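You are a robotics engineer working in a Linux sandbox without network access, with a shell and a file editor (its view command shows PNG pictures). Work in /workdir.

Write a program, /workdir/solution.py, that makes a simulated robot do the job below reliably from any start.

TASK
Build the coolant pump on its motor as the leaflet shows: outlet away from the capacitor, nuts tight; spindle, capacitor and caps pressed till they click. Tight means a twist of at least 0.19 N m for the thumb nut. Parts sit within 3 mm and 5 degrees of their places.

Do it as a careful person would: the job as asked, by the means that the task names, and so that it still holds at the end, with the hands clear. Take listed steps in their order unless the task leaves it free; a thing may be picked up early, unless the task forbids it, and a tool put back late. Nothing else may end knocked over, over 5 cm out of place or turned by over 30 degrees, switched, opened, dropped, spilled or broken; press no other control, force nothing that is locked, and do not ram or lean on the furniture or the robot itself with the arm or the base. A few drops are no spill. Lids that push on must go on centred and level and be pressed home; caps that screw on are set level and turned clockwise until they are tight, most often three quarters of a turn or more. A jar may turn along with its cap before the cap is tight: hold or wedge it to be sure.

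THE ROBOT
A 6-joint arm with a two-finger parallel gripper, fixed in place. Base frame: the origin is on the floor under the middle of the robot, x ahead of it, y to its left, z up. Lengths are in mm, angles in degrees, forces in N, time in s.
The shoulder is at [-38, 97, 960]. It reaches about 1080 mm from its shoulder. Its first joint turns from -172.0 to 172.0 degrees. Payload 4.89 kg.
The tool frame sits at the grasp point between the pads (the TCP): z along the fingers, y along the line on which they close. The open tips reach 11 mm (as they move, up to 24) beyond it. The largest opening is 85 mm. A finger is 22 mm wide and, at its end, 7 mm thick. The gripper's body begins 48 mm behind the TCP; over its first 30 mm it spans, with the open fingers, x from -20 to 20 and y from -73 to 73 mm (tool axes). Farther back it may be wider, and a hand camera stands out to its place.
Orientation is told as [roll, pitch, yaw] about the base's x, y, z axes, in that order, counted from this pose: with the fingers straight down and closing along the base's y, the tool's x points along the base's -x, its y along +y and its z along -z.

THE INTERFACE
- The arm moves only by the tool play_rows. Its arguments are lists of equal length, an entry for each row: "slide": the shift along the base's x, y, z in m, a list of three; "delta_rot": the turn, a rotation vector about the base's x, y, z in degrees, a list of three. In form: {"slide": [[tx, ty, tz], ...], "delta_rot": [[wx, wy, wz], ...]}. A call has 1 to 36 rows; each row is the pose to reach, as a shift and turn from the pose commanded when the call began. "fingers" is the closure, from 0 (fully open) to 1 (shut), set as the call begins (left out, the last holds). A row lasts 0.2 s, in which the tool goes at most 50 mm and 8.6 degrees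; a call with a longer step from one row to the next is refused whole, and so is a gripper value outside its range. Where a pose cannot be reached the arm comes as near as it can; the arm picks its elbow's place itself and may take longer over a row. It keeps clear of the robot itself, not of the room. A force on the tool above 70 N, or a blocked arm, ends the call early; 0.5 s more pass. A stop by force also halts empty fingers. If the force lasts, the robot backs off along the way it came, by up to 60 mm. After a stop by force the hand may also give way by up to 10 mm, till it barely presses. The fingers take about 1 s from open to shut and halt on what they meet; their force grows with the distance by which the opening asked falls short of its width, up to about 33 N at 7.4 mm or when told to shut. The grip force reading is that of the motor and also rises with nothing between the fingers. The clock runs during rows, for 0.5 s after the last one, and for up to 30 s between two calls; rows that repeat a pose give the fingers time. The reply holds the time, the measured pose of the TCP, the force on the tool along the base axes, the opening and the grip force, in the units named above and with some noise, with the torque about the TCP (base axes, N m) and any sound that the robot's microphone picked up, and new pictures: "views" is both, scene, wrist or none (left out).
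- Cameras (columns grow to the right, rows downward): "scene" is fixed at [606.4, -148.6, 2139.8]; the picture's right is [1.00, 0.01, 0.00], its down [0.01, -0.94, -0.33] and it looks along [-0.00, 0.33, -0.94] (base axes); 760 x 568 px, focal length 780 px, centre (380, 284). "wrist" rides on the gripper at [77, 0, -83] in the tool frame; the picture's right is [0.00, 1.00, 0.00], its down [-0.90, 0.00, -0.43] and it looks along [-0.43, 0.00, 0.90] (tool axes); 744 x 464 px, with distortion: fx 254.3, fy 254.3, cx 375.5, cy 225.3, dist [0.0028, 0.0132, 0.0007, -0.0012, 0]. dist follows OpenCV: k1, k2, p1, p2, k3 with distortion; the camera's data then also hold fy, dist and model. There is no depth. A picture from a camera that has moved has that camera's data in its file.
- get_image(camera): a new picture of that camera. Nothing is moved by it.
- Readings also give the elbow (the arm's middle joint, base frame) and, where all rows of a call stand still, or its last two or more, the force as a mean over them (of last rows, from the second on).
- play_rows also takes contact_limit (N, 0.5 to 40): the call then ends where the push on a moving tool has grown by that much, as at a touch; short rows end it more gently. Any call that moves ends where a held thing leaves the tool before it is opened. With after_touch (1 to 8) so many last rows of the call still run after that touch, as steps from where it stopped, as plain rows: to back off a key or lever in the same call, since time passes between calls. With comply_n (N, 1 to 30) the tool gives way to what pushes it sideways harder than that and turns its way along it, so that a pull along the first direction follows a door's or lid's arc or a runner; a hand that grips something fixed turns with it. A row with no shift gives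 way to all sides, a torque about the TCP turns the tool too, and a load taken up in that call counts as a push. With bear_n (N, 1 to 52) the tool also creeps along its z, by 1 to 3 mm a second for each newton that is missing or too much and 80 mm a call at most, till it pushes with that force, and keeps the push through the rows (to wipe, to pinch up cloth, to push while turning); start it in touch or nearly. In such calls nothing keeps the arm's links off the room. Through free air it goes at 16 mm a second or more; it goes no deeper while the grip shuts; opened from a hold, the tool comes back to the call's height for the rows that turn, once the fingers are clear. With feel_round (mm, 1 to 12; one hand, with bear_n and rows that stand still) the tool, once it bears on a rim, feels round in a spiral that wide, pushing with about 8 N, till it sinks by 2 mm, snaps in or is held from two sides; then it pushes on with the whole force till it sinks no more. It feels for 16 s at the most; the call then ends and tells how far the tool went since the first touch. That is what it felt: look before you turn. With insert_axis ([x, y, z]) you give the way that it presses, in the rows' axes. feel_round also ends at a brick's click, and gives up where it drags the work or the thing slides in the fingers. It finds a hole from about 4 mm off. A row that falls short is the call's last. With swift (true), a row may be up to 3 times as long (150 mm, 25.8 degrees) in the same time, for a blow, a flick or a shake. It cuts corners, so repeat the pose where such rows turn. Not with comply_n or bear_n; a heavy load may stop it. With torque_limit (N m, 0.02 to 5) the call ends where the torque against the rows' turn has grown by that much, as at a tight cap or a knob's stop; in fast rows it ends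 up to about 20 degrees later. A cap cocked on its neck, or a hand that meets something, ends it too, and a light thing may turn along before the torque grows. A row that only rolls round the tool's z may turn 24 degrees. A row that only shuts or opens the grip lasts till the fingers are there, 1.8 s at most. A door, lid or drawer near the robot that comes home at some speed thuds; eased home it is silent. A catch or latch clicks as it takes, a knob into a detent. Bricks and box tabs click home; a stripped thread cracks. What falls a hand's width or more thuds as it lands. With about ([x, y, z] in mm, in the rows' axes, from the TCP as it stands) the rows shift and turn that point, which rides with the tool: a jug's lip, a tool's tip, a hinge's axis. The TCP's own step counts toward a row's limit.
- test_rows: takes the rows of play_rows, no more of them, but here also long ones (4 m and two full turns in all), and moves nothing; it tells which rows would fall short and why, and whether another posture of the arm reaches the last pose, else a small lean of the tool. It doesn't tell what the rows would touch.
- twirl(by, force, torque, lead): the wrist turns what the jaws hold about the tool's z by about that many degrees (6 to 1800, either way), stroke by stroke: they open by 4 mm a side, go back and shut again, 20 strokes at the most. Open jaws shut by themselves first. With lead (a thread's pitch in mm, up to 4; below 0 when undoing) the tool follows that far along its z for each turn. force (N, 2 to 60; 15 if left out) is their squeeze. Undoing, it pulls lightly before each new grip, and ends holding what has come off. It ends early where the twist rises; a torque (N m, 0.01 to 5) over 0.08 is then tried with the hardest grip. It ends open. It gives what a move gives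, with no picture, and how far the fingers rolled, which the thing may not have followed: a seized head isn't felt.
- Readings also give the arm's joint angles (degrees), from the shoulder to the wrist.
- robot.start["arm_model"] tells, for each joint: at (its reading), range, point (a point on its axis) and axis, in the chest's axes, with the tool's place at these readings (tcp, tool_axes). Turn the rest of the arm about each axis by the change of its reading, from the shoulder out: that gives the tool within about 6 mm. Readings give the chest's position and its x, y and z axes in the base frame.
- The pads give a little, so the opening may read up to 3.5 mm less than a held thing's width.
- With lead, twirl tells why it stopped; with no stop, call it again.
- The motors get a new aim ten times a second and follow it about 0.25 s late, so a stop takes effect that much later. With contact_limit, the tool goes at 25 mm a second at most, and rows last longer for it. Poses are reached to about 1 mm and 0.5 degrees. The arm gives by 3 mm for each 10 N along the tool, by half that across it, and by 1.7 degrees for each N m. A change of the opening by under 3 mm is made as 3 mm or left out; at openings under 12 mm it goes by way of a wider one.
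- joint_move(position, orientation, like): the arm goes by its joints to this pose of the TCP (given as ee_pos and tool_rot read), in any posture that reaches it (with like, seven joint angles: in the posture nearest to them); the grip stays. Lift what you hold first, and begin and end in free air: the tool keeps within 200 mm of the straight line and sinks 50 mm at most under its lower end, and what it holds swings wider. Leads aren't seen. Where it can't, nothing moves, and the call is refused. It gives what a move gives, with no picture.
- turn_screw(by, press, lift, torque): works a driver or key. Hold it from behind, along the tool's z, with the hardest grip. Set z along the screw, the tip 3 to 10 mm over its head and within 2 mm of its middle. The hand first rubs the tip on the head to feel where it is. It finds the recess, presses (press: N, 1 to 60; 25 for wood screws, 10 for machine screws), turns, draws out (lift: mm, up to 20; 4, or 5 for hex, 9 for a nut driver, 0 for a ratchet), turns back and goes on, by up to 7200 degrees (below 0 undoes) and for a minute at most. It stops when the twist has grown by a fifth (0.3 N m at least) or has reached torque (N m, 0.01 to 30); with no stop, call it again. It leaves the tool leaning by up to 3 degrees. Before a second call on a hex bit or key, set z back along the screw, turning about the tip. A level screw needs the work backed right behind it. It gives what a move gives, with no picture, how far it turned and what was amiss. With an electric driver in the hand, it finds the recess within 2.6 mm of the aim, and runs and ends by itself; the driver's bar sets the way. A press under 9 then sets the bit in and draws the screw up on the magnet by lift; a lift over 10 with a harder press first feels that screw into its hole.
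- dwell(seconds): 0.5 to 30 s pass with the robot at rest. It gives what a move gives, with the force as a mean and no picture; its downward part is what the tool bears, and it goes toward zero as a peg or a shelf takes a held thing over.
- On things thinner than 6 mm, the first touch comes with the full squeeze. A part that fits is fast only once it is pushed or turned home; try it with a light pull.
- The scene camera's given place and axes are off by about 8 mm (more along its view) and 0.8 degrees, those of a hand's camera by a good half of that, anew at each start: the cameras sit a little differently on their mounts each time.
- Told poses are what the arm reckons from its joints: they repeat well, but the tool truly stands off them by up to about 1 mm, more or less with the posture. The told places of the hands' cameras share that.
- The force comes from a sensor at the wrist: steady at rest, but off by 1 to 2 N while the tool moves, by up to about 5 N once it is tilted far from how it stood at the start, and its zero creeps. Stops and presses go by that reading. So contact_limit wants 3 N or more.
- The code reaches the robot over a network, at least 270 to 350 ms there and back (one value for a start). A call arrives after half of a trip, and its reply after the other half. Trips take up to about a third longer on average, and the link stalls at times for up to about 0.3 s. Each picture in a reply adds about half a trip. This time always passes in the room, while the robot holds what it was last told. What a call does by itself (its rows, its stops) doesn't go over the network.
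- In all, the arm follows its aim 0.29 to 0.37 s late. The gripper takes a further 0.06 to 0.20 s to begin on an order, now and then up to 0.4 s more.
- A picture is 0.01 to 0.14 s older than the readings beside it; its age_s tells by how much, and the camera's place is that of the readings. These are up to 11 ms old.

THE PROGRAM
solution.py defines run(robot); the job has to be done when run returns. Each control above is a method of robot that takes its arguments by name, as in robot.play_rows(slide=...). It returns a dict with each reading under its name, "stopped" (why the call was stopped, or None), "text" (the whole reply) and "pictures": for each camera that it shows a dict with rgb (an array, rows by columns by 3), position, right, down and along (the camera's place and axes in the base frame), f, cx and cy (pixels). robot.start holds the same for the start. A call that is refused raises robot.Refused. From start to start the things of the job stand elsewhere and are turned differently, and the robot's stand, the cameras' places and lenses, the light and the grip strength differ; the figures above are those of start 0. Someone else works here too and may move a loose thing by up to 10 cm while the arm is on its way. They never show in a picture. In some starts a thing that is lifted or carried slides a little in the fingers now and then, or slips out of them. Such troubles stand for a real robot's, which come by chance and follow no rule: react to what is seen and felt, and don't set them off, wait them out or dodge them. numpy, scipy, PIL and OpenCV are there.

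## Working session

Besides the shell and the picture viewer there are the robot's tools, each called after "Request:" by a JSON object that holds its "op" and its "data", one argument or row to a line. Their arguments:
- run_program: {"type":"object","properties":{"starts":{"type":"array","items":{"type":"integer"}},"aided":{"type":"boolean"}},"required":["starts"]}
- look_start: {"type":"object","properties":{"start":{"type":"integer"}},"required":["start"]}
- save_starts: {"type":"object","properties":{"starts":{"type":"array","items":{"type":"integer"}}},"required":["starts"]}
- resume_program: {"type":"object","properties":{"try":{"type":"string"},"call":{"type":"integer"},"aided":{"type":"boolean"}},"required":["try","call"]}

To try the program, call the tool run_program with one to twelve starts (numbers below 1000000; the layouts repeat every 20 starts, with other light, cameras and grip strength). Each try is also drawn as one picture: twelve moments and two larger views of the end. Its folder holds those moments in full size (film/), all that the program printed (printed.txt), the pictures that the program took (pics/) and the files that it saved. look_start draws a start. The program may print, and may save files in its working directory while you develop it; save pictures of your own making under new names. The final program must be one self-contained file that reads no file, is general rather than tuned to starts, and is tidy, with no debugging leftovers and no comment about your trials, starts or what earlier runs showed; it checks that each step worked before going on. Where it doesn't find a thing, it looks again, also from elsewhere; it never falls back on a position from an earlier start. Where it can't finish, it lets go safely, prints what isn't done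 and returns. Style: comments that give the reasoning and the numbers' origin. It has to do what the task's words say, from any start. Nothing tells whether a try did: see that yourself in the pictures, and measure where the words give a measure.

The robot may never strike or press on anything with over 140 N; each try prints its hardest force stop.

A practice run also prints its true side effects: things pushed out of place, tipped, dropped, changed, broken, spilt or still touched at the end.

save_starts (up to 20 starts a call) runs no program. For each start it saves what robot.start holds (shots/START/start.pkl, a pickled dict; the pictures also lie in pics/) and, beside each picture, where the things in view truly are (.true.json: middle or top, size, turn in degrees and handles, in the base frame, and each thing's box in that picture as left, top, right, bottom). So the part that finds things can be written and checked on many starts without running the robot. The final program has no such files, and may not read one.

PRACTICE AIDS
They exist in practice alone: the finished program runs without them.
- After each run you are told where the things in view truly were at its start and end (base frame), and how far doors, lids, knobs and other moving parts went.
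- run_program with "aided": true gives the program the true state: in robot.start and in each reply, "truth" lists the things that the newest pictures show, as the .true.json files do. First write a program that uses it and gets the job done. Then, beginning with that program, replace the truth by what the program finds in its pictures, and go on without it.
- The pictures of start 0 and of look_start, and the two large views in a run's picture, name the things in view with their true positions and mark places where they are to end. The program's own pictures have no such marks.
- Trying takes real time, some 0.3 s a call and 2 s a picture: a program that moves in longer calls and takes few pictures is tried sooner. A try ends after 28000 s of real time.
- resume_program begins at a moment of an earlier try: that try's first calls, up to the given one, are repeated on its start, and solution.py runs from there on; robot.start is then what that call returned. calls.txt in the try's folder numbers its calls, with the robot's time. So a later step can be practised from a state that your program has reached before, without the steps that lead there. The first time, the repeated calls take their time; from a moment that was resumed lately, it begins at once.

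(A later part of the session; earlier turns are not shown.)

```bash
cd /workdir && cat src/i_job.py; cat dev/job.py dev/d_job.py dev/d_drop.py
```

```text
# ---------------------------------------------------------------------------
# The job
# ---------------------------------------------------------------------------

LOOSE, PUSH, CLICK, THREAD = range(4)       # kinds of fit


class Step:
    """A part and its place on the pump. Heights are those of the part's foot over the bench: it enters at entry,
    is let go at release and is home at seat. Where it needs a push, the fingertips give that, opened by tips."""

    def __init__(self, shape, fit, entry, seat, at=(0, 0), release=None, tips=0):
        self.shape, self.fit, self.entry, self.seat, self.at, self.tips = shape, fit, entry, seat, at, tips
        self.release = seat if release is None else release


SPINDLE_TOP = 134.3
# The leaflet's order. The first washer and the seal are let go where the fingers can follow no farther, and fall
# into place; a nut rests on the top of its stud.
STEPS = ([Step(CAN, LOOSE, FLANGE, 74.0, tips=40),
          Step(SPINDLE, CLICK, 83.4, 77.4),
          Step(WASHER, LOOSE, SPINDLE_TOP, 86.5, release=117.0),
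          Step(IMPELLER, PUSH, SPINDLE_TOP, 89.5, tips=11),
          Step(WASHER, LOOSE, SPINDLE_TOP, 125.8),
          Step(SEAL, LOOSE, SPINDLE_TOP, 110.0, release=128.5),
          Step(CASING, PUSH, STUD_TOP, FLANGE + 0.5)]
         + [Step(NUT, THREAD, STUD_TOP, FLANGE + LUG_TOP, at, release=152.0) for at in STUDS]
         + [Step(CAP, CLICK, FLANGE + PORT_TOP, 165.0, (x, 0)) for x in (0, OUTLET_X)]
         + [Step(CAPACITOR, CLICK, SOCKET_TOP, 80.0, (SOCKET_X, 0))])
# Where a part is offered again when it meets the rim. The fits have 0.7 to 1 mm of play.
PECKS = [0 * X] + [radius * level(a) for radius, turns in ((1.0, (0, 180, 90, 270)), (1.7, range(45, 405, 60)))
                   for a in turns]


class Fitter(Handler):
    def __init__(self, robot):
        super().__init__(robot)
        self.bench.wanted = [step.shape for step in STEPS]
        self.built = MOTOR          # the pump with the parts that are done
        self.offered = False        # whether the step's part may be in its place on the pump
        self.fast = False           # whether it was felt to come home

    def expect(self, step, height):
        """Reckon with the step's part on the pump, at that height; None takes it off again."""
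        solids = [] if height is None else [solid.shifted(*step.at, height) for solid in step.shape.solids]
        self.bench.pump.shape = Shape("pump", self.built.solids + solids, is_round=False)

    def place(self, step, height, spin=0.0):
        """The pose of the step's part at that height over its seat."""
        return self.bench.pump.pose @ shift(*step.at, height) @ turn(spin * Z)

    def foot(self, part):
        """The height over the bench of a part that has that pose in the tool frame."""
        return (inverse(self.bench.pump.pose) @ self.arm.pose @ part)[2, 3]

    def best_spin(self, step, grip, width, things):
        """The turn of the part about its axis that leaves the hand the most room at the pump, as (cost, spin)."""
        found = [(np.inf, None)]
        for spin in range(0, 360, 15) if step.shape.is_round or not width else (0,):
            low, high = (self.place(step, z, spin) @ grip for z in (step.release + 3, self.ceiling - BENCH + 45))
            room = self.clearance(low, width, things, loaded=False)
            if room.min() > 0 and self.arm.reaches(high):
                away = abs(wrap(lean_and_yaw(low)[1] - self.facing(low[:3, 3])))
                found.append((crowding(room) + away / 400, spin))
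        return min(found, key=lambda entry: entry[0])

    def direct_grip(self, step, part):
        """The best grip with which the part can go straight to the pump, as (cost, grip). The two long parts can
        be fitted with a slanted one."""
        found = self.grips(part, span(55, 5) if part.shape in (SPINDLE, CAPACITOR) else (0,), (None,))
        return min([(cost + self.best_spin(step, grip, opening(part.shape), self.bench.others(part))[0], grip)
                    for cost, grip, _ in found[:6]], key=lambda entry: entry[0], default=(np.inf, None))

    def fetch(self, step):
        """Get the part into the hand so that it can be fitted. One that lies on its side, upside down, cramped or
        at the end of the arm's reach is first set down better, turned by a right angle at a time."""
        part = None
        for moves in range(5):
            part = self.find(step.shape, part)
            cost, grip = self.direct_grip(step, part)
            # A grip costs about 1 for each thing that the fingers come close to, and 3 for a slant.
            found = []
            for goals in ((0, 12), (90, 100), (180,)) if cost > 4.5 + 2 * moves else ():
                if goals[0] < lean(part.pose) + 45:
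                    found += [(c + goals[0] / 18, *rest) for c, *rest in self.grips(part, span(180, 5), goals)[:1]]
            found.append((cost - 3, grip, None))
            cost, grip, tilt = min(found, key=lambda entry: entry[0])
            if cost == np.inf:
                raise Trouble(f"there is no way to take hold of the {step.shape.name}")
            self.pick(part, grip)
            if tilt is None:
                return
            part = self.set_down(tilt)
        raise Trouble(f"the {step.shape.name} could not be set upright")

    def hover(self, step, grip, width):
        """Bring the hand to where the part, held by grip(), is 10 mm over its entry. The pump may be moved at any
        time, so it is found again from above everything, and from there. Gives the part's spin."""
        bench = self.bench
        for _ in range(6):
            _, spin = self.best_spin(step, grip(), width, bench.others(bench.pump) + [Thing(self.built, bench.pump.pose, 1)])
            if spin is None:
                raise Trouble("there is no room for the hand at the pump")
            T, before = self.place(step, step.entry + 10, spin) @ grip(), bench.pump.pose
            near = norm((T - self.arm.aim)[:2, 3]) < 60
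            view = self.look(T if near else moved(T, max(self.ceiling - self.lowest(T), 30) * Z))
            if self.held:
                self.check_hold(view)
            bench.follow_pump([view])
            if near and norm((bench.pump.pose - before)[:3, 3]) < 3:
                return spin
        raise Trouble("the pump does not stay in its place")

    def insert(self, step):
        """Lower the held part into its place, as far as a grip can push it, and let go."""
        arm, held = self.arm, self.held
        self.offered, arm.clicked = True, False
        spin = self.hover(step, lambda: inverse(held.pose), opening(step.shape))
        push = 14 if step.fit in (PUSH, CLICK) else 4       # the pads hold about 20 N along the part
        inside = max(step.entry - 3.5, step.release + 0.7)
        for peck in PECKS:
            arm.settle(moved(self.place(step, step.entry + 4, spin), peck) @ inverse(held.pose))
            for height, row in ((max(step.entry - 4, step.release), 1.0), (step.release, 2.0)):
                way = height - push / STIFFNESS - (inverse(self.bench.pump.pose) @ arm.aim @ held.pose)[2, 3]
                touched = way < -0.1 and arm.slide(moved(arm.aim, way * Z), row, contact_limit=push)
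                log('lower', touched, self.foot(held.pose), arm.force, 'off', (inverse(self.place(step, 0)) @ arm.pose @ held.pose)[:2, 3], arm.clicked)
                if touched:
                    break
            if self.foot(held.pose) < inside or arm.clicked:
                break
        else:
            raise Trouble(f"the {step.shape.name} does not go in")
        self.expect(step, self.foot(held.pose) if step.fit in (PUSH, CLICK) else step.seat)
        if step.shape is NUT:
            self.tighten()
        if step.shape is SEAL:
            arm.slide(moved(arm.aim, 0.7 * Z))
        self.let_go(max(arm.width, opening(step.shape) - 2))

    def tighten(self):
        """Turn the nut between the fingers till it is tight. The studs have a pitch of 1.25 mm, and a nut goes down
        by 8 mm. The twist asked for lies above the task's 0.19 N m by twice the noise of its reading."""
        for _ in range(5):
            stop = self.arm.call("twirl", by=1440, torque=0.25, lead=1.25, force=20)
            log('twirl', stop, self.arm.reply['fingers rolled'], self.foot(np.eye(4)), self.arm.reply['moment'])
            if stop:
                break
        self.fast = "rose to the torque" in stop

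    def retighten(self, step, nut):
        """Take hold of a nut that is on its stud, and tighten it."""
        grip, height = straight_grip(nut), nut.pose[2, 3] - self.bench.pump.pose[2, 3]
        self.arm.set_fingers(opening(NUT))
        spin = self.hover(step, lambda: grip, opening(NUT))
        if self.arm.slide(self.place(step, height, spin) @ grip, 3.0, contact_limit=4):
            raise Trouble("the fingers met something beside the nut")
        self.tighten()
        self.let_go(self.arm.width)

    def press(self, step):
        """Push the part home with the fingertips, harder each time. Push fits take up to 45 N."""
        arm = self.arm
        grip = shift(z=step.shape.height + fingertip(step.tips)) @ DOWN
        arm.set_fingers(step.tips)
        spin = self.hover(step, lambda: grip, step.tips)

        def lower(depth, row, limit):
            return arm.slide(self.place(step, step.seat - depth, spin) @ grip, row, contact_limit=limit)

        self.offered = lower(6, 2.0, 4)         # if the tips meet nothing, the part is not there
        log('press touch', self.offered, self.foot(inverse(grip)))
        # A stop comes 0.3 s late, which adds 4 N for each mm of a row.
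        for force, row in ((22, 1.0), (34, 1.5), (40, 3.0), (40, 3.0)) if self.offered else ():
            hit = lower((force + 4 * row) / STIFFNESS, row, force)
            log('push', hit, force, self.foot(inverse(grip)), arm.force, arm.width, arm.clicked)
            arm.slide(moved(arm.pose, 2 * Z), 5.0)
            lower(6, 1.0, 4)
            log('pressed', self.foot(inverse(grip)))
            # A part that clicks lies only 1 mm higher before it does; without the sound, only the full force tells.
            self.fast = self.foot(inverse(grip)) < step.seat + 2 and (step.fit != CLICK or force == 40)
            if self.fast or step.fit == CLICK and arm.clicked:
                break
        self.expect(step, self.foot(inverse(grip)) if self.offered else None)
        # Under the push, open tips may have closed in on the spindle.
        self.let_go(step.tips and step.tips + 9)

    def centre_seal(self):
        """The seal is as wide as the can's flange under it, so closing the fingers on both, along the pump's
        two axes, slides it off the lip on which it has caught."""
        arm = self.arm
        arm.set_fingers(CAN.grip + 16)
        for spin in (0, 90):
            low = [self.bench.pump.pose @ shift(z=FLANGE + 3 + fingertip(CAN.grip)) @ turn((spin + half) * Z) @ DOWN
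                   for half in (0, 180)]
            T = min(low, key=lambda T: abs(wrap(lean_and_yaw(T)[1] - self.facing(T[:3, 3]))))
            self.goto(moved(T, 55 * Z))
            if arm.slide(T, 3.0, contact_limit=4):
                raise Trouble("the fingers met something beside the seal")
            arm.set_fingers(CAN.grip - 1)
            self.let_go(CAN.grip + 16)
        self.fast = True

    def locate(self, step):
        """The step's part as two pictures show it on the pump, from the side and from above; None if it is not there."""
        bench, shape = self.bench, step.shape
        for _ in range(3):
            top = apply(self.place(step, max(step.entry + shape.height, bench.pump.shape.height) + 45), 0 * Z)
            yaw = lean_and_yaw(self.arm.aim)[1] if tilt_of(self.arm.aim) < 10 else self.facing(top)
            views = [self.look(self.arm.within_reach(pointing_down(yaw, top) @ shift(*offset)))
                     for offset in ((0, 20, 0), (-70, -20, 0))]
            before = bench.pump.pose
            bench.follow_pump(views)
            if norm((bench.pump.pose - before)[:3, 3]) < 3:
                break
        others = [Thing(self.built, bench.pump.pose)]
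        poses = [self.place(step, z) for z in np.arange(step.seat, step.entry + 4, 3.0)]
        aside = span(8 if shape is SEAL else 2, 1)
        fits = [refine(shape, T, views, (1, 1, 2, 2, 2, 1), (3, 2, 1.5, 1.5), others=others)
                for _, T in search(shape, poses, grid(aside, aside, span(1, 1)), views, others)[:3]]
        part = Thing(shape, max(fits, key=lambda T: match(shape, T, views, others)[1]))
        part.share, colour = match(shape, part.pose, views, others)[0], own_colour(shape, part.pose, views, others)
        log('locate', (inverse(self.place(step, step.seat)) @ part.pose)[:3, 3], lean(part.pose), part.share, colour)
        # Colour tells most parts from the pump. Those that are grey like it have to be felt as well, in any case.
        there = colour > 0.4 and part.share > 0.2
        self.expect(step, part.pose[2, 3] - bench.pump.pose[2, 3] if there else None)
        return part if there else None

    def finish(self, step, part):
        """Do what the part on the pump still needs. True if that is nothing."""
        off = (inverse(self.place(step, step.seat)) @ part.pose)[:3, 3]
        # In shares of the 3 mm and 5 degrees that are allowed. Pictures tell that to about a third, and touch better.
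        astray = max(norm(off[:2]) / 3, abs(off[2]) / 3, lean(part.pose) / 5)
        if astray < (1.4 if self.fast or step.fit == CLICK and self.arm.clicked else 0.75 * (step.fit == LOOSE)):
            return True
        if step.shape is WASHER:        # it is on the spindle; if it has stuck there, the next part takes it along
            return True
        if step.shape is SEAL:
            self.centre_seal()
        elif step.shape is NUT:
            self.retighten(step, part)
        else:
            self.press(step)
        return False

    def recover(self, again):
        """Get clear of whatever has gone wrong, set down what is still held, and look at everything anew.
        If that has failed once, the looking comes first."""
        if not self.gripping:
            self.held = None
            self.arm.set_fingers(self.arm.width + 4)
        self.retreat()
        if self.held:
            if again:
                self.survey()
            self.set_down(self.grasp_tilt)
        self.survey()

    def do(self, step):
        """Fit one part, and see that it is in its place."""
        self.fast = self.offered = False
        troubles, lost = 0, int(self.bench.pump is None)
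        for _ in range(40):
            try:
                if lost:
                    self.recover(lost > 1)
                    lost = 0
                elif self.held:
                    self.insert(step)
                elif self.offered and (part := self.locate(step)):
                    if self.finish(step, part):
                        self.expect(step, step.seat)
                        self.built = self.bench.pump.shape
                        self.bench.wanted.remove(step.shape)
                        return
                else:
                    self.fast = self.offered = False
                    self.fetch(step)
            except (Trouble, ValueError) as trouble:        # a ValueError: pictures that left nothing to fit
                print(f"{step.shape.name}: {trouble}")
                log('TROUBLE', repr(trouble))
                troubles, lost = troubles + 1, lost + 1
                if troubles > 9:
                    break
        raise Trouble(f"the {step.shape.name} could not be fitted")

    def stand_clear(self):
        """Put down what is still held, on the mat if there is a way, and take the hand up out of the work."""
        arm = self.arm
        with contextlib.suppress(Trouble, ValueError):
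            if self.gripping:
                self.retreat()
                self.set_down(self.grasp_tilt)
        with contextlib.suppress(Trouble):
            if self.gripping:
                arm.slide(moved(arm.aim, (BENCH - self.lowest(arm.aim) - 5) * Z), 3.0, contact_limit=3)
        with contextlib.suppress(Trouble):
            self.held = None
            arm.set_fingers(arm.width + 8)
            self.retreat()
            arm.slide(arm.within_reach(moved(arm.aim, max(SURVEY_HEIGHT - arm.aim[2, 3], 0) * Z)))


def run(robot):
    fitter = Fitter(robot)
    try:
        for step in STEPS:
            fitter.do(step)
        print("The pump is built.")
    except Trouble as trouble:
        print(f"Stopped: {trouble}. Not fitted: {', '.join(shape.name for shape in fitter.bench.wanted)}.")
    finally:
        fitter.stand_clear()


"""dev driver: runs the steps, logs against the truth, pickles the state after each step (state_K.pkl)."""
from dev.rec import *
import glob,os,io,traceback,json
G={}
LOG=[]
def log(*a):
    fm=lambda x:f'{x:.2f}' if isinstance(x,float) else '('+' '.join(map(fm,x))+')' if isinstance(x,tuple) else str(x)
    s=' '.join(map(fm,a))
    f=G.get('fitter'); pre=f"[{G['rec'].n} {f.arm.reply['t']:.0f}] " if f else ''
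    if a[0]=='TROUBLE' and 'ValueError' in s: s+=traceback.format_exc()[-700:]
    if a[0]=='slide': G['slide']=a[1]; return
    open('log.txt','a').write(pre+s+'\n')
NAMES={'magnet can':'magnet can','spindle':'ceramic spindle','thrust washer':'thrust washer','impeller':'magnet impeller','seal':'casing seal','casing':'pump casing','thumb nut':'thumb nut','port cap':'port cap','capacitor':'motor capacitor'}
def versus(g,shape,T):
    """estimate minus truth (aided only)"""
    tr=G['rec'].truth
    m=g['apply'](T,shape.middle+((17.5,0,0) if shape.name=='casing' else 0))
    c=[t for t in tr or [] if t['name']==NAMES.get(shape.name)]
    if not c: return f"at {m} lean {g['lean'](T):.0f}"
    t=min(c,key=lambda t:np.linalg.norm(m-t['centre']))
    return f"at {m} err {m-t['centre']} lean {g['lean'](T):.0f}/{t['tilt']}"
def save(g,f,k):
    class P(pickle.Pickler):
        def persistent_id(s,o):
            if type(o).__name__=='Shape':
                for n,v in g.items():
                    if v is o: return ('g',n)
                return ('new',o.name,[(type(x).__name__,x.__dict__) for x in o.solids],o.colours)
            if type(o).__name__=='Thing': return ('thing',id(o),o.__dict__)
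    P(open(f'state_{k}.pkl','wb')).dump(dict(bench=f.bench.__dict__,mount=f.lens.mount,gains=f.lens.gains,k=k,n=G['rec'].n,t=f.arm.reply['t'],pos=f.arm.reply['ee_pos']))
def load(g,path):
    seen={}
    class U(pickle.Unpickler):
        def persistent_load(s,p):
            if p[0]=='g': return g[p[1]]
            if p[0]=='new':
                so=[]
                for n,d in p[2]: x=object.__new__(g[n]); x.__dict__.update(d); so.append(x)
                return g['Shape'](p[1],so,p[3],is_round=False)
            if p[1] not in seen:
                x=g['Thing'](p[2]['shape'],p[2]['pose']); x.__dict__.update(p[2]); seen[p[1]]=x
            return seen[p[1]]
    return U(open(path,'rb')).load()
def instrument(g,f):
    def wrap(obj,name,after):
        fn=getattr(obj,name)
        def w(*a,**k):
            old=G['rec'].tag; G['rec'].tag=(old+'/'+name)[-60:]
            try: r=fn(*a,**k)
            finally: G['rec'].tag=old
            after(r,*a,**k); return r
        setattr(obj,name,w)
    wrap(f,'survey',lambda r,*a:log('survey',[(p.shape.name[:6],*p.middle[:2].round().astype(int).tolist()) for p in f.bench.parts]))
    wrap(f,'inspect',lambda r,p:log('inspect',p.shape.name,'->',r and f"{r.shape.name} {versus(g,r.shape,r.pose)} sh {r.share:.2f} ev {r.evidence:.0f}"))
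    wrap(f,'pick',lambda r,p,gr:log('picked tilt',g['tilt_of'](p.pose@gr),'slant',g['tilt_of'](gr),'width',f.arm.width))
    wrap(f,'set_down',lambda r,t:log('set down tilt',t,versus(g,r.shape,r.pose)))
    wrap(f,'recover',lambda r,*a:log('recovered',[(t['name'][-8:],*t['centre'],t['tilt']) for t in G['rec'].seen.values() if t['name']==NAMES[g['STEPS'][G['k']].shape.name]])); wrap(f,'insert',lambda r,*a:None); wrap(f,'centre_seal',lambda r:log('centred'))
    fn=f.check_hold
    def ch(view):
        b=f.grasp; m=f.held.shape.middle
        try: fn(view)
        finally:
            a=f.held.pose
            log('hold d',g['apply'](a,m)-g['apply'](b,m),round(g['turn_between'](b,a)[1]),'sh',f.held.share,G.get('slide'),'w',f.arm.width,versus(g,f.held.shape,view.tool@a))
            G['holds'].append((G['rec'].n,f.held.shape.name,b,a))
    f.check_hold=ch; G['holds']=[]
    fp=f.bench.follow_pump
    def follow(*a,**k):
        b=f.bench.pump.pose; fp(*a,**k); p=f.bench.pump
        log('pump d',(p.pose-b)[:3,3],g['turn_between'](b,p.pose)[2],'sh',p.share)
    f.bench.follow_pump=follow
def begin(robot,g):
    rec=G['rec']=Rec(robot); f=G['fitter']=g['Fitter'](rec); k=0
    f.bench.wanted=[s.shape for s in g['STEPS']]
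    if robot.start['t']>0:
        start=os.getcwd().split('start')[-1]
        for p in sorted(glob.glob(f'/workdir/runs/*_start{start}/state_*.pkl'),reverse=True):
            st=load(g,p)
            if abs(st['t']-robot.start['t'])<1e-3 and np.allclose(st['pos'],robot.start['ee_pos'],atol=.3): break
        else: raise Exception('no state for t=%s'%robot.start['t'])
        f.bench.__dict__.update({a:b for a,b in st['bench'].items() if not callable(b)}); f.lens.mount=st['mount']; f.lens.gains=st['gains']; k=st['k']; rec.n=st['n']; f.built=f.bench.pump.shape; f.calibrated=True
    return rec,f,k
def drive(robot,g,last=14,force=(),extra=None,drops={},skip=()):
    rec,f,k0=begin(robot,g); t=time.time(); k=k0
    instrument(g,f); follow=f.bench.__dict__['follow_pump']
    force=set(force); ins=f.insert
    def insert(step):
        if k in force: force.discard(k); raise g['Trouble']('forced')
        return ins(step)
    f.insert=insert
    play=f.arm.play; drops=dict(drops); rng=np.random.default_rng(int(os.getcwd().split('start')[-1])); picked=[None]
    def dplay(poses,**o):
        if not f.held: picked[0]=f.arm.aim[:3,3]
        if f.held and k in drops and 'fingers' not in o:
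            mode,u=drops[k]; st=g['STEPS'][k]; goal=f.place(st,st.entry)[:3,3]
            for j,P in enumerate(poses):
                foot=(P@f.held.pose)[:3,3]; d=np.hypot(*(foot-goal)[:2]); a=P[:3,3]-picked[0]
                if {'rise':a[2]>10+110*u,'carry':np.hypot(*a[:2])>u*d+20,'near':d<25+70*u,'hover':d<5 and foot[2]-goal[2]<8+40*u}[mode]:
                    del drops[k]; log('DROP',mode,foot,'from goal',foot-goal)
                    if j: play(poses[:j])
                    try: play((poses[j:]+poses[-1:]*3)[:3],fingers=1-min(f.arm.width+10,85)/85)
                    except g['Trouble']: pass
                    f.arm.play=play
                    try: f.arm.set_fingers(f.arm.width); 
                    finally: f.arm.play=dplay
                    raise g['Trouble']('the part slipped out of the fingers')
        return play(poses,**o)
    f.arm.play=dplay
    def checkpoint(k):
        del f.bench.__dict__['follow_pump']; save(g,f,k); f.bench.follow_pump=follow; log('== state',k,'call',rec.n,'real',round(time.time()-t))
    try:
        for k in range(k0,last):
            if k in skip: continue
            rec.tag=str(k); G['k']=k
            try: f.do(g['STEPS'][k])
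            except g['Trouble']:
                if not skip: raise
                print('step',k,'FAILED'); log('FAILED',k); f.stand_clear(); f.expect(g['STEPS'][k],None)
                if k in (0,1,6): break
            checkpoint(k+1)
            if extra: extra(f,k)
        print('all done')
    except Exception as e:
        print('step',k,repr(e)); log(traceback.format_exc()[-900:])
    finally:
        try: f.stand_clear()
        except Exception as e: log(traceback.format_exc()[-900:])
        print('t',f.arm.reply['t'],'real',round(time.time()-t),'in calls',round(rec.wall),'pics',len(rec.shots))
        rec.save(); pickle.dump(dict(mount=f.lens.mount,gains=f.lens.gains,holds=G['holds']),open('lens.pkl','wb'))
import sys; sys.path.insert(0,'/workdir')
from dev.job import *
def run(robot):
    n=int(os.getcwd().split('start')[-1])
    def again(f,k):
        if k==10 and n in (42,50):
            for s in STEPS[7:9]:
                f.retighten(s,Thing(NUT,f.place(s,s.seat)))
    drive(robot,globals(),force={43:(1,2,5),46:(1,4,5,6),56:(0,1,2,3,5,13)}.get(n,()),extra=again)


import sys; sys.path.insert(0,'/workdir')
from dev.job import *
def run(robot):
    n=int(os.getcwd().split('start')[-1]); rng=np.random.default_rng(n)
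    modes=('rise','near','carry','hover')
    drive(robot,globals(),drops={k:(modes[(n+i)%4],rng.random()) for i,k in enumerate((0,1,2,3,5,6,7,11,13))},skip=(8,9,10,12))
```

```bash
cd /workdir && grep -n "LOOKS" -r bak/src_030 | head; cat dev/ed.py dev/rec.py dev/mock.py; cat dev/lost_test.py; ls runs | tail -30; free -m; df -h . | tail -1
```

```text
bak/src_030/h_handler.py:56:        alike = [shape for shape in dict.fromkeys(bench.wanted) if part.shape.colour in LOOKS[shape.colour]]
bak/src_030/e_bench.py:11:LOOKS = {GREY: (GREY, DARK), DARK: (DARK,), YELLOW: (YELLOW,), RED: (RED,)}
bak/src_030/e_bench.py:42:        shares += [float(np.mean(np.isin(seen, LOOKS[shape.colour])))] if seen else []
def sub(p,a,b):
    s=open(p).read(); assert s.count(a)==1,(p,a,s.count(a)); open(p,'w').write(s.replace(a,b))
def cut(p,a,b,new):
    s=open(p).read(); i=s.index(a); j=s.index(b,i) if b else len(s); open(p,'w').write(s[:i]+new+s[j:])
"""dev: records every reply that has a picture; prints truth comparisons."""
import pickle,time,copy
import numpy as np
np.set_printoptions(precision=1,suppress=True,linewidth=170)
class Rec:
    def __init__(s,robot,n=0):
        s.robot=robot; s.start=robot.start; s.Refused=robot.Refused; s.shots=[]; s.n=n; s.tag=''; s.truth=robot.start.get('truth'); s.wall=0; s.past=[]; s.seen={}
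    def __getattr__(s,name):
        f=getattr(s.robot,name)
        def g(**kw):
            t=time.time(); r=f(**kw); s.n+=1; s.wall+=time.time()-t
            if r.get('stopped') and 'as much as' not in r['stopped'] or 'heard' in r['text']: open('replies.txt','a').write(f'[{s.n}] {name} '+' | '.join(l for l in r['text'].splitlines() if l.startswith(('heard','stop','ee_pos','gripper_w')))+'\n')
            if r.get('pictures'): s.shots.append((s.tag,s.n,r)); s.truth=r.get('truth'); s.note()
            return r
        return g
    def note(s):
        s.past=(s.past+[s.truth or []])[-9:]
        s.seen={(t['name'],*[round(x/6) for x in t['centre']]):t for tr in s.past for t in tr}
    def save(s,name='shots.pkl'): pickle.dump(s.shots,open(name,'wb'))
"""smoke test: python3 -m dev.mock RUNDIR [calls]  - plays solution.py against recorded pictures (nearest pose), ideal kinematics"""
import sys,os,pickle,runpy,numpy as np,shutil
sys.path.insert(0,'/workdir'); import core as C
from scipy.spatial.transform import Rotation
d=sys.argv[1]; N=int(sys.argv[2]) if len(sys.argv)>2 else 60; n=int(d.split('start')[-1])
S=[r for _,_,r in pickle.load(open(f'runs/{d}/shots.pkl','rb'))]
def P(r): return C.pose(Rotation.from_euler('xyz',r['tool_rot'],degrees=True).as_matrix(),r['ee_pos'])@C.DOWN
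class Done(BaseException): pass
class Robot:
    class Refused(Exception): pass
    def __init__(s):
        s.start=pickle.load(open(f'shots/{n}/start.pkl' if os.path.exists(f'shots/{n}/start.pkl') else f'shots/{n%20}/start.pkl','rb'))
        s.start['pictures']['wrist']={**S[0]['pictures']['wrist']}; s.T=P(s.start); s.k=C.Kinematics(s.start); s.w=85.; s.n=0; s.i=0
    def play_rows(s,slide,delta_rot,views=None,fingers=None,**o):
        s.n+=1
        if s.n>N: raise Done()
        s.T=C.pose(C.turn(delta_rot[-1])[:3,:3]@s.T[:3,:3],s.T[:3,3]+np.array(slide[-1])*1000)
        near=S[min(range(len(S)),key=lambda i:C.norm((P(S[i])-s.T)[:3,3])+2*C.norm(C.turn_between(P(S[i]),s.T))+abs(i-s.i)*.2)]
        if fingers is not None: s.w=85*(1-fingers) if fingers<1 else s.w-7.4
        q=s.k.solve(s.T,leeway=99); q7=np.zeros(7); q7[s.k.real]=q
        r=dict(near,t=s.n*3.,stopped=None,text='',gripper_width=max(s.w,0),pictures={},ee_pos=s.T[:3,3].tolist(),tool_rot=Rotation.from_matrix((s.T@C.DOWN)[:3,:3]).as_euler('xyz',degrees=True).tolist()); r['joint angles']=q7.tolist()
        if views: s.i=[x is near for x in S].index(True); r.update(pictures=near['pictures'],ee_pos=near['ee_pos'],tool_rot=near['tool_rot'])
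        return r
R=Robot(); w=f'/tmp/mock_start{n}'; shutil.rmtree(w,ignore_errors=True); os.makedirs(w); os.chdir(w)
try: runpy.run_path('/workdir/solution.py')['run'](R)
except Done: print('mock done')
if os.path.exists('log.txt'): os.system('cut -c1-200 log.txt | tail -25')
"""comb + identify on the recorded drops of run 030"""
from dev.show import *
import multiprocessing as mp,time
CASES=[(58,SPINDLE,(523,335,849),34,96,1),(60,SPINDLE,(599,375,855),85,112,1),(62,SPINDLE,(315,446,844),47,137,1),(48,SPINDLE,(489,495,769),0,262,1),
       (53,CAN,(504,322,855),40,32,0),(59,CAN,(404,370,855),22,34,0),(57,SPINDLE,(350,464,745),93,81,1),(56,SPINDLE,(225,720,749),79,200,1),(47,SPINDLE,(372,648,782),0,67,1),(63,SPINDLE,(359,641,782),0,57,1),(49,CAN,(675,379,773),69,49,0)]
def setup(s,first,k):
    d=f'030_start{s}'; R,lens,L=openrun(d); S=pickle.load(open(f'runs/{d}/shots.pkl','rb'))
    surv=[]; loc=[]
    for t,c,r in S:
        if c<first: continue
        if 'survey' in t and not loc: surv.append(View(r,lens))
        elif surv and len(loc)<2: loc.append(View(r,lens))
    b=Bench(); b.find_mat(surv); b.find_pump(surv,False); b.find_boards(surv); b.find_leaflet(surv,np.array([60,0,0.]))
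    b.follow_pump(loc) if norm((loc[0].eye-b.pump.middle)[:2])<150 else None
    if k: b.pump.shape=Shape('pump',MOTOR.solids+[x.shifted(0,0,74) for x in CAN.solids],is_round=False)
    b.wanted=[x.shape for x in STEPS[k:]]
    return b,surv,loc
def f(case):
    cv2.setNumThreads(1)
    s,sh,c,tilt,first,k=case; c=np.array(c); b,surv,loc=setup(s,first,k); out=f'{s} {sh.name} {c} {tilt}'
    fm=lambda ps:' '.join(f"({norm(p.middle-c):.0f}{p.middle.round().astype(int) if norm(p.middle-c)>10 and p.evidence>40 else ''} l{lean(p.pose):.0f} ev{p.evidence:.0f} sh{p.share:.2f})" for p in ps)
    t0=time.time(); b.find_all(surv,sh); out+=f'\n   survey {time.time()-t0:.0f}s '+fm([p for p in b.parts if p.shape is sh]); out+=' near '+str([(p.shape.name,round(p.evidence)) for p in b.parts if norm(p.middle-c)<45])+' unsure '+str([(p.shape.name,round(p.evidence/p.shape.radius,1)) for p in b.parts if p.evidence and not p.sure]); b.parts=[p for p in b.parts if p.shape is not sh]
    t0=time.time(); L=b.comb(sh,surv,*b.whole(),20); out+=f'\n   comb {time.time()-t0:.0f}s '+fm(L)
    t0=time.time(); L=b.comb(sh,loc,b.pump.middle,150,8); out+=f'\n   pump {time.time()-t0:.0f}s '+fm(L)
    return out
if __name__=='__main__':
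    with mp.Pool(2) as P:
        for o in P.imap(f,[c for c in CASES if str(c[0]) in sys.argv[1:] or len(sys.argv)<2]): print(o,flush=True)
027_start50
027_start51
027_start52
027_start55
027_start56
028_start43
029_start47
029_start48
029_start49
029_start53
029_start54
029_start56
029_start57
029_start58
029_start59
029_start60
029_start62
029_start63
030_start47
030_start48
030_start49
030_start53
030_start54
030_start56
030_start57
030_start58
030_start59
030_start60
030_start62
030_start63
               total        used        free      shared  buff/cache   available
Mem:            3984         273        3794          13          80        3710
Swap:              0           0           0
/dev/vda        252G   12G   70G  15% /
```

```bash
cd /workdir && cat dev/show.py; diff <(cat src/*.py) core.py | head -30; cat dev/plan_test.py | head -40
```

```text
from dev.tools import *
from dev import job
import core,glob
np.set_printoptions(precision=2,suppress=True,linewidth=160)
def openrun(d):
    S=pickle.load(open(f'runs/{d}/shots.pkl','rb')); L=pickle.load(open(f'runs/{d}/lens.pkl','rb'))
    lens=Lens(S[0][2]['pictures']['wrist']); lens.mount=L['mount']; lens.gains=L['gains']
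    return {c:r for _,c,r in S},lens,L
def state(d,k):
    st=job.load(vars(core),f'runs/{d}/state_{k}.pkl'); b=Bench(); b.__dict__.update(st['bench']); return b,st
def logged(d,word): return [(int(l[1:].split()[0]),l) for l in open(f'runs/{d}/log.txt') if l[0]=='[' and word in l]
from dev.close_test import *
import types
def g(n):
    cv2.setNumThreads(1)
    S,lens,V,b,th=load(n); out=[]
    f=Fitter(types.SimpleNamespace(start=pickle.load(open(f'shots/{n}/start.pkl','rb')))); f.bench=b; f.lens=lens
    b.wanted=[s.shape for s in STEPS]; add_stock(b)
    close={c:W for (name,c),W in groups(S,lens)}
    for t in th:
        sh=NAMES.get(t['name'])
        if sh is None or sh in (WASHER,SEAL,SPINDLE): continue
        c=tuple(t['centre']); p=None
        if c in close: p=b.identify([sh],np.array(c[:2])-(17.5*level(t['yaw'])[:2] if sh is CASING else 0),close[c],b.large,half=8)
        if p is None: p=Thing(sh,shift(*c)@turn(t['yaw']*Z)@shift(*-sh.middle)@shift(-17.5*(sh is CASING)),3.)
        b.parts.append(p)
    for step in STEPS:
        sh=step.shape; part=min([p for p in b.parts if p.shape is sh],key=lambda p:norm(p.middle-b.pump.middle)); d0=part.doubt; part.doubt=1.; t0=time.time(); txt=''
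        for _ in range(4):
            direct=f.grips(part,span(55,5) if sh in (SPINDLE,CAPACITOR) else (0,),(None,))
            direct=[(c+f.best_spin(step,gr,opening(sh))[0],gr,c) for c,gr,_ in direct[:6]]
            if direct and min(d[0] for d in direct)<np.inf:
                c,gr,c0=min(direct,key=lambda e:e[0]); gap=f.clearance(part.pose@gr,opening(sh),b.others(part)).min()
                txt+=f' direct cost {c0:.1f}+{c-c0:.1f} tilt {tilt_of(part.pose@gr):.0f} gap {gap:.1f}'; easy=_==0 and lean(part.pose)<1 and gap>(1.5 if not part.stock else -1); break
            easy=False
            for goals in ((0,12),(90,100),(180,)):
                found=f.grips(part,span(180,5),goals) if goals[0]<lean(part.pose)+45 else []
                if found: break
            else: txt+=' NO GRIP'; break
            c,gr,tilt=found[0]; f.held=Thing(sh,inverse(gr)); b.parts.remove(part); pl=f.free_places(tilt); f.held=None
            txt+=f' [lean {lean(part.pose):.0f} cost {c:.1f} tilt {tilt_of(part.pose@gr):.0f}->{tilt:.0f} places {len(pl)}]'
            if not pl: txt+=' NO PLACE'; b.parts.append(part); break
            T=pl[0]@inverse(gr); L=lean(T); goal=round(L/90)*90
            T=resting(sh,swing(T[:3,2],unit(T[:3,2]*(1,1,0)) if goal==90 else Z)@T,np.r_[apply(T,sh.middle)[:2],740]); part=Thing(sh,T,1.); b.parts.append(part)
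        if not easy: out.append(f'{n} {sh.name} r={norm(f.arm.outward(part.middle)):.0f}{txt} {time.time()-t0:.1f}s')
        b.parts.remove(part); f.mount(step)
    return out
if __name__=='__main__':
    with mp.Pool(2) as P:
        for o in P.imap(g,[int(a) for a in sys.argv[1:]] or ALL): print('\n'.join(o),flush=True)
```

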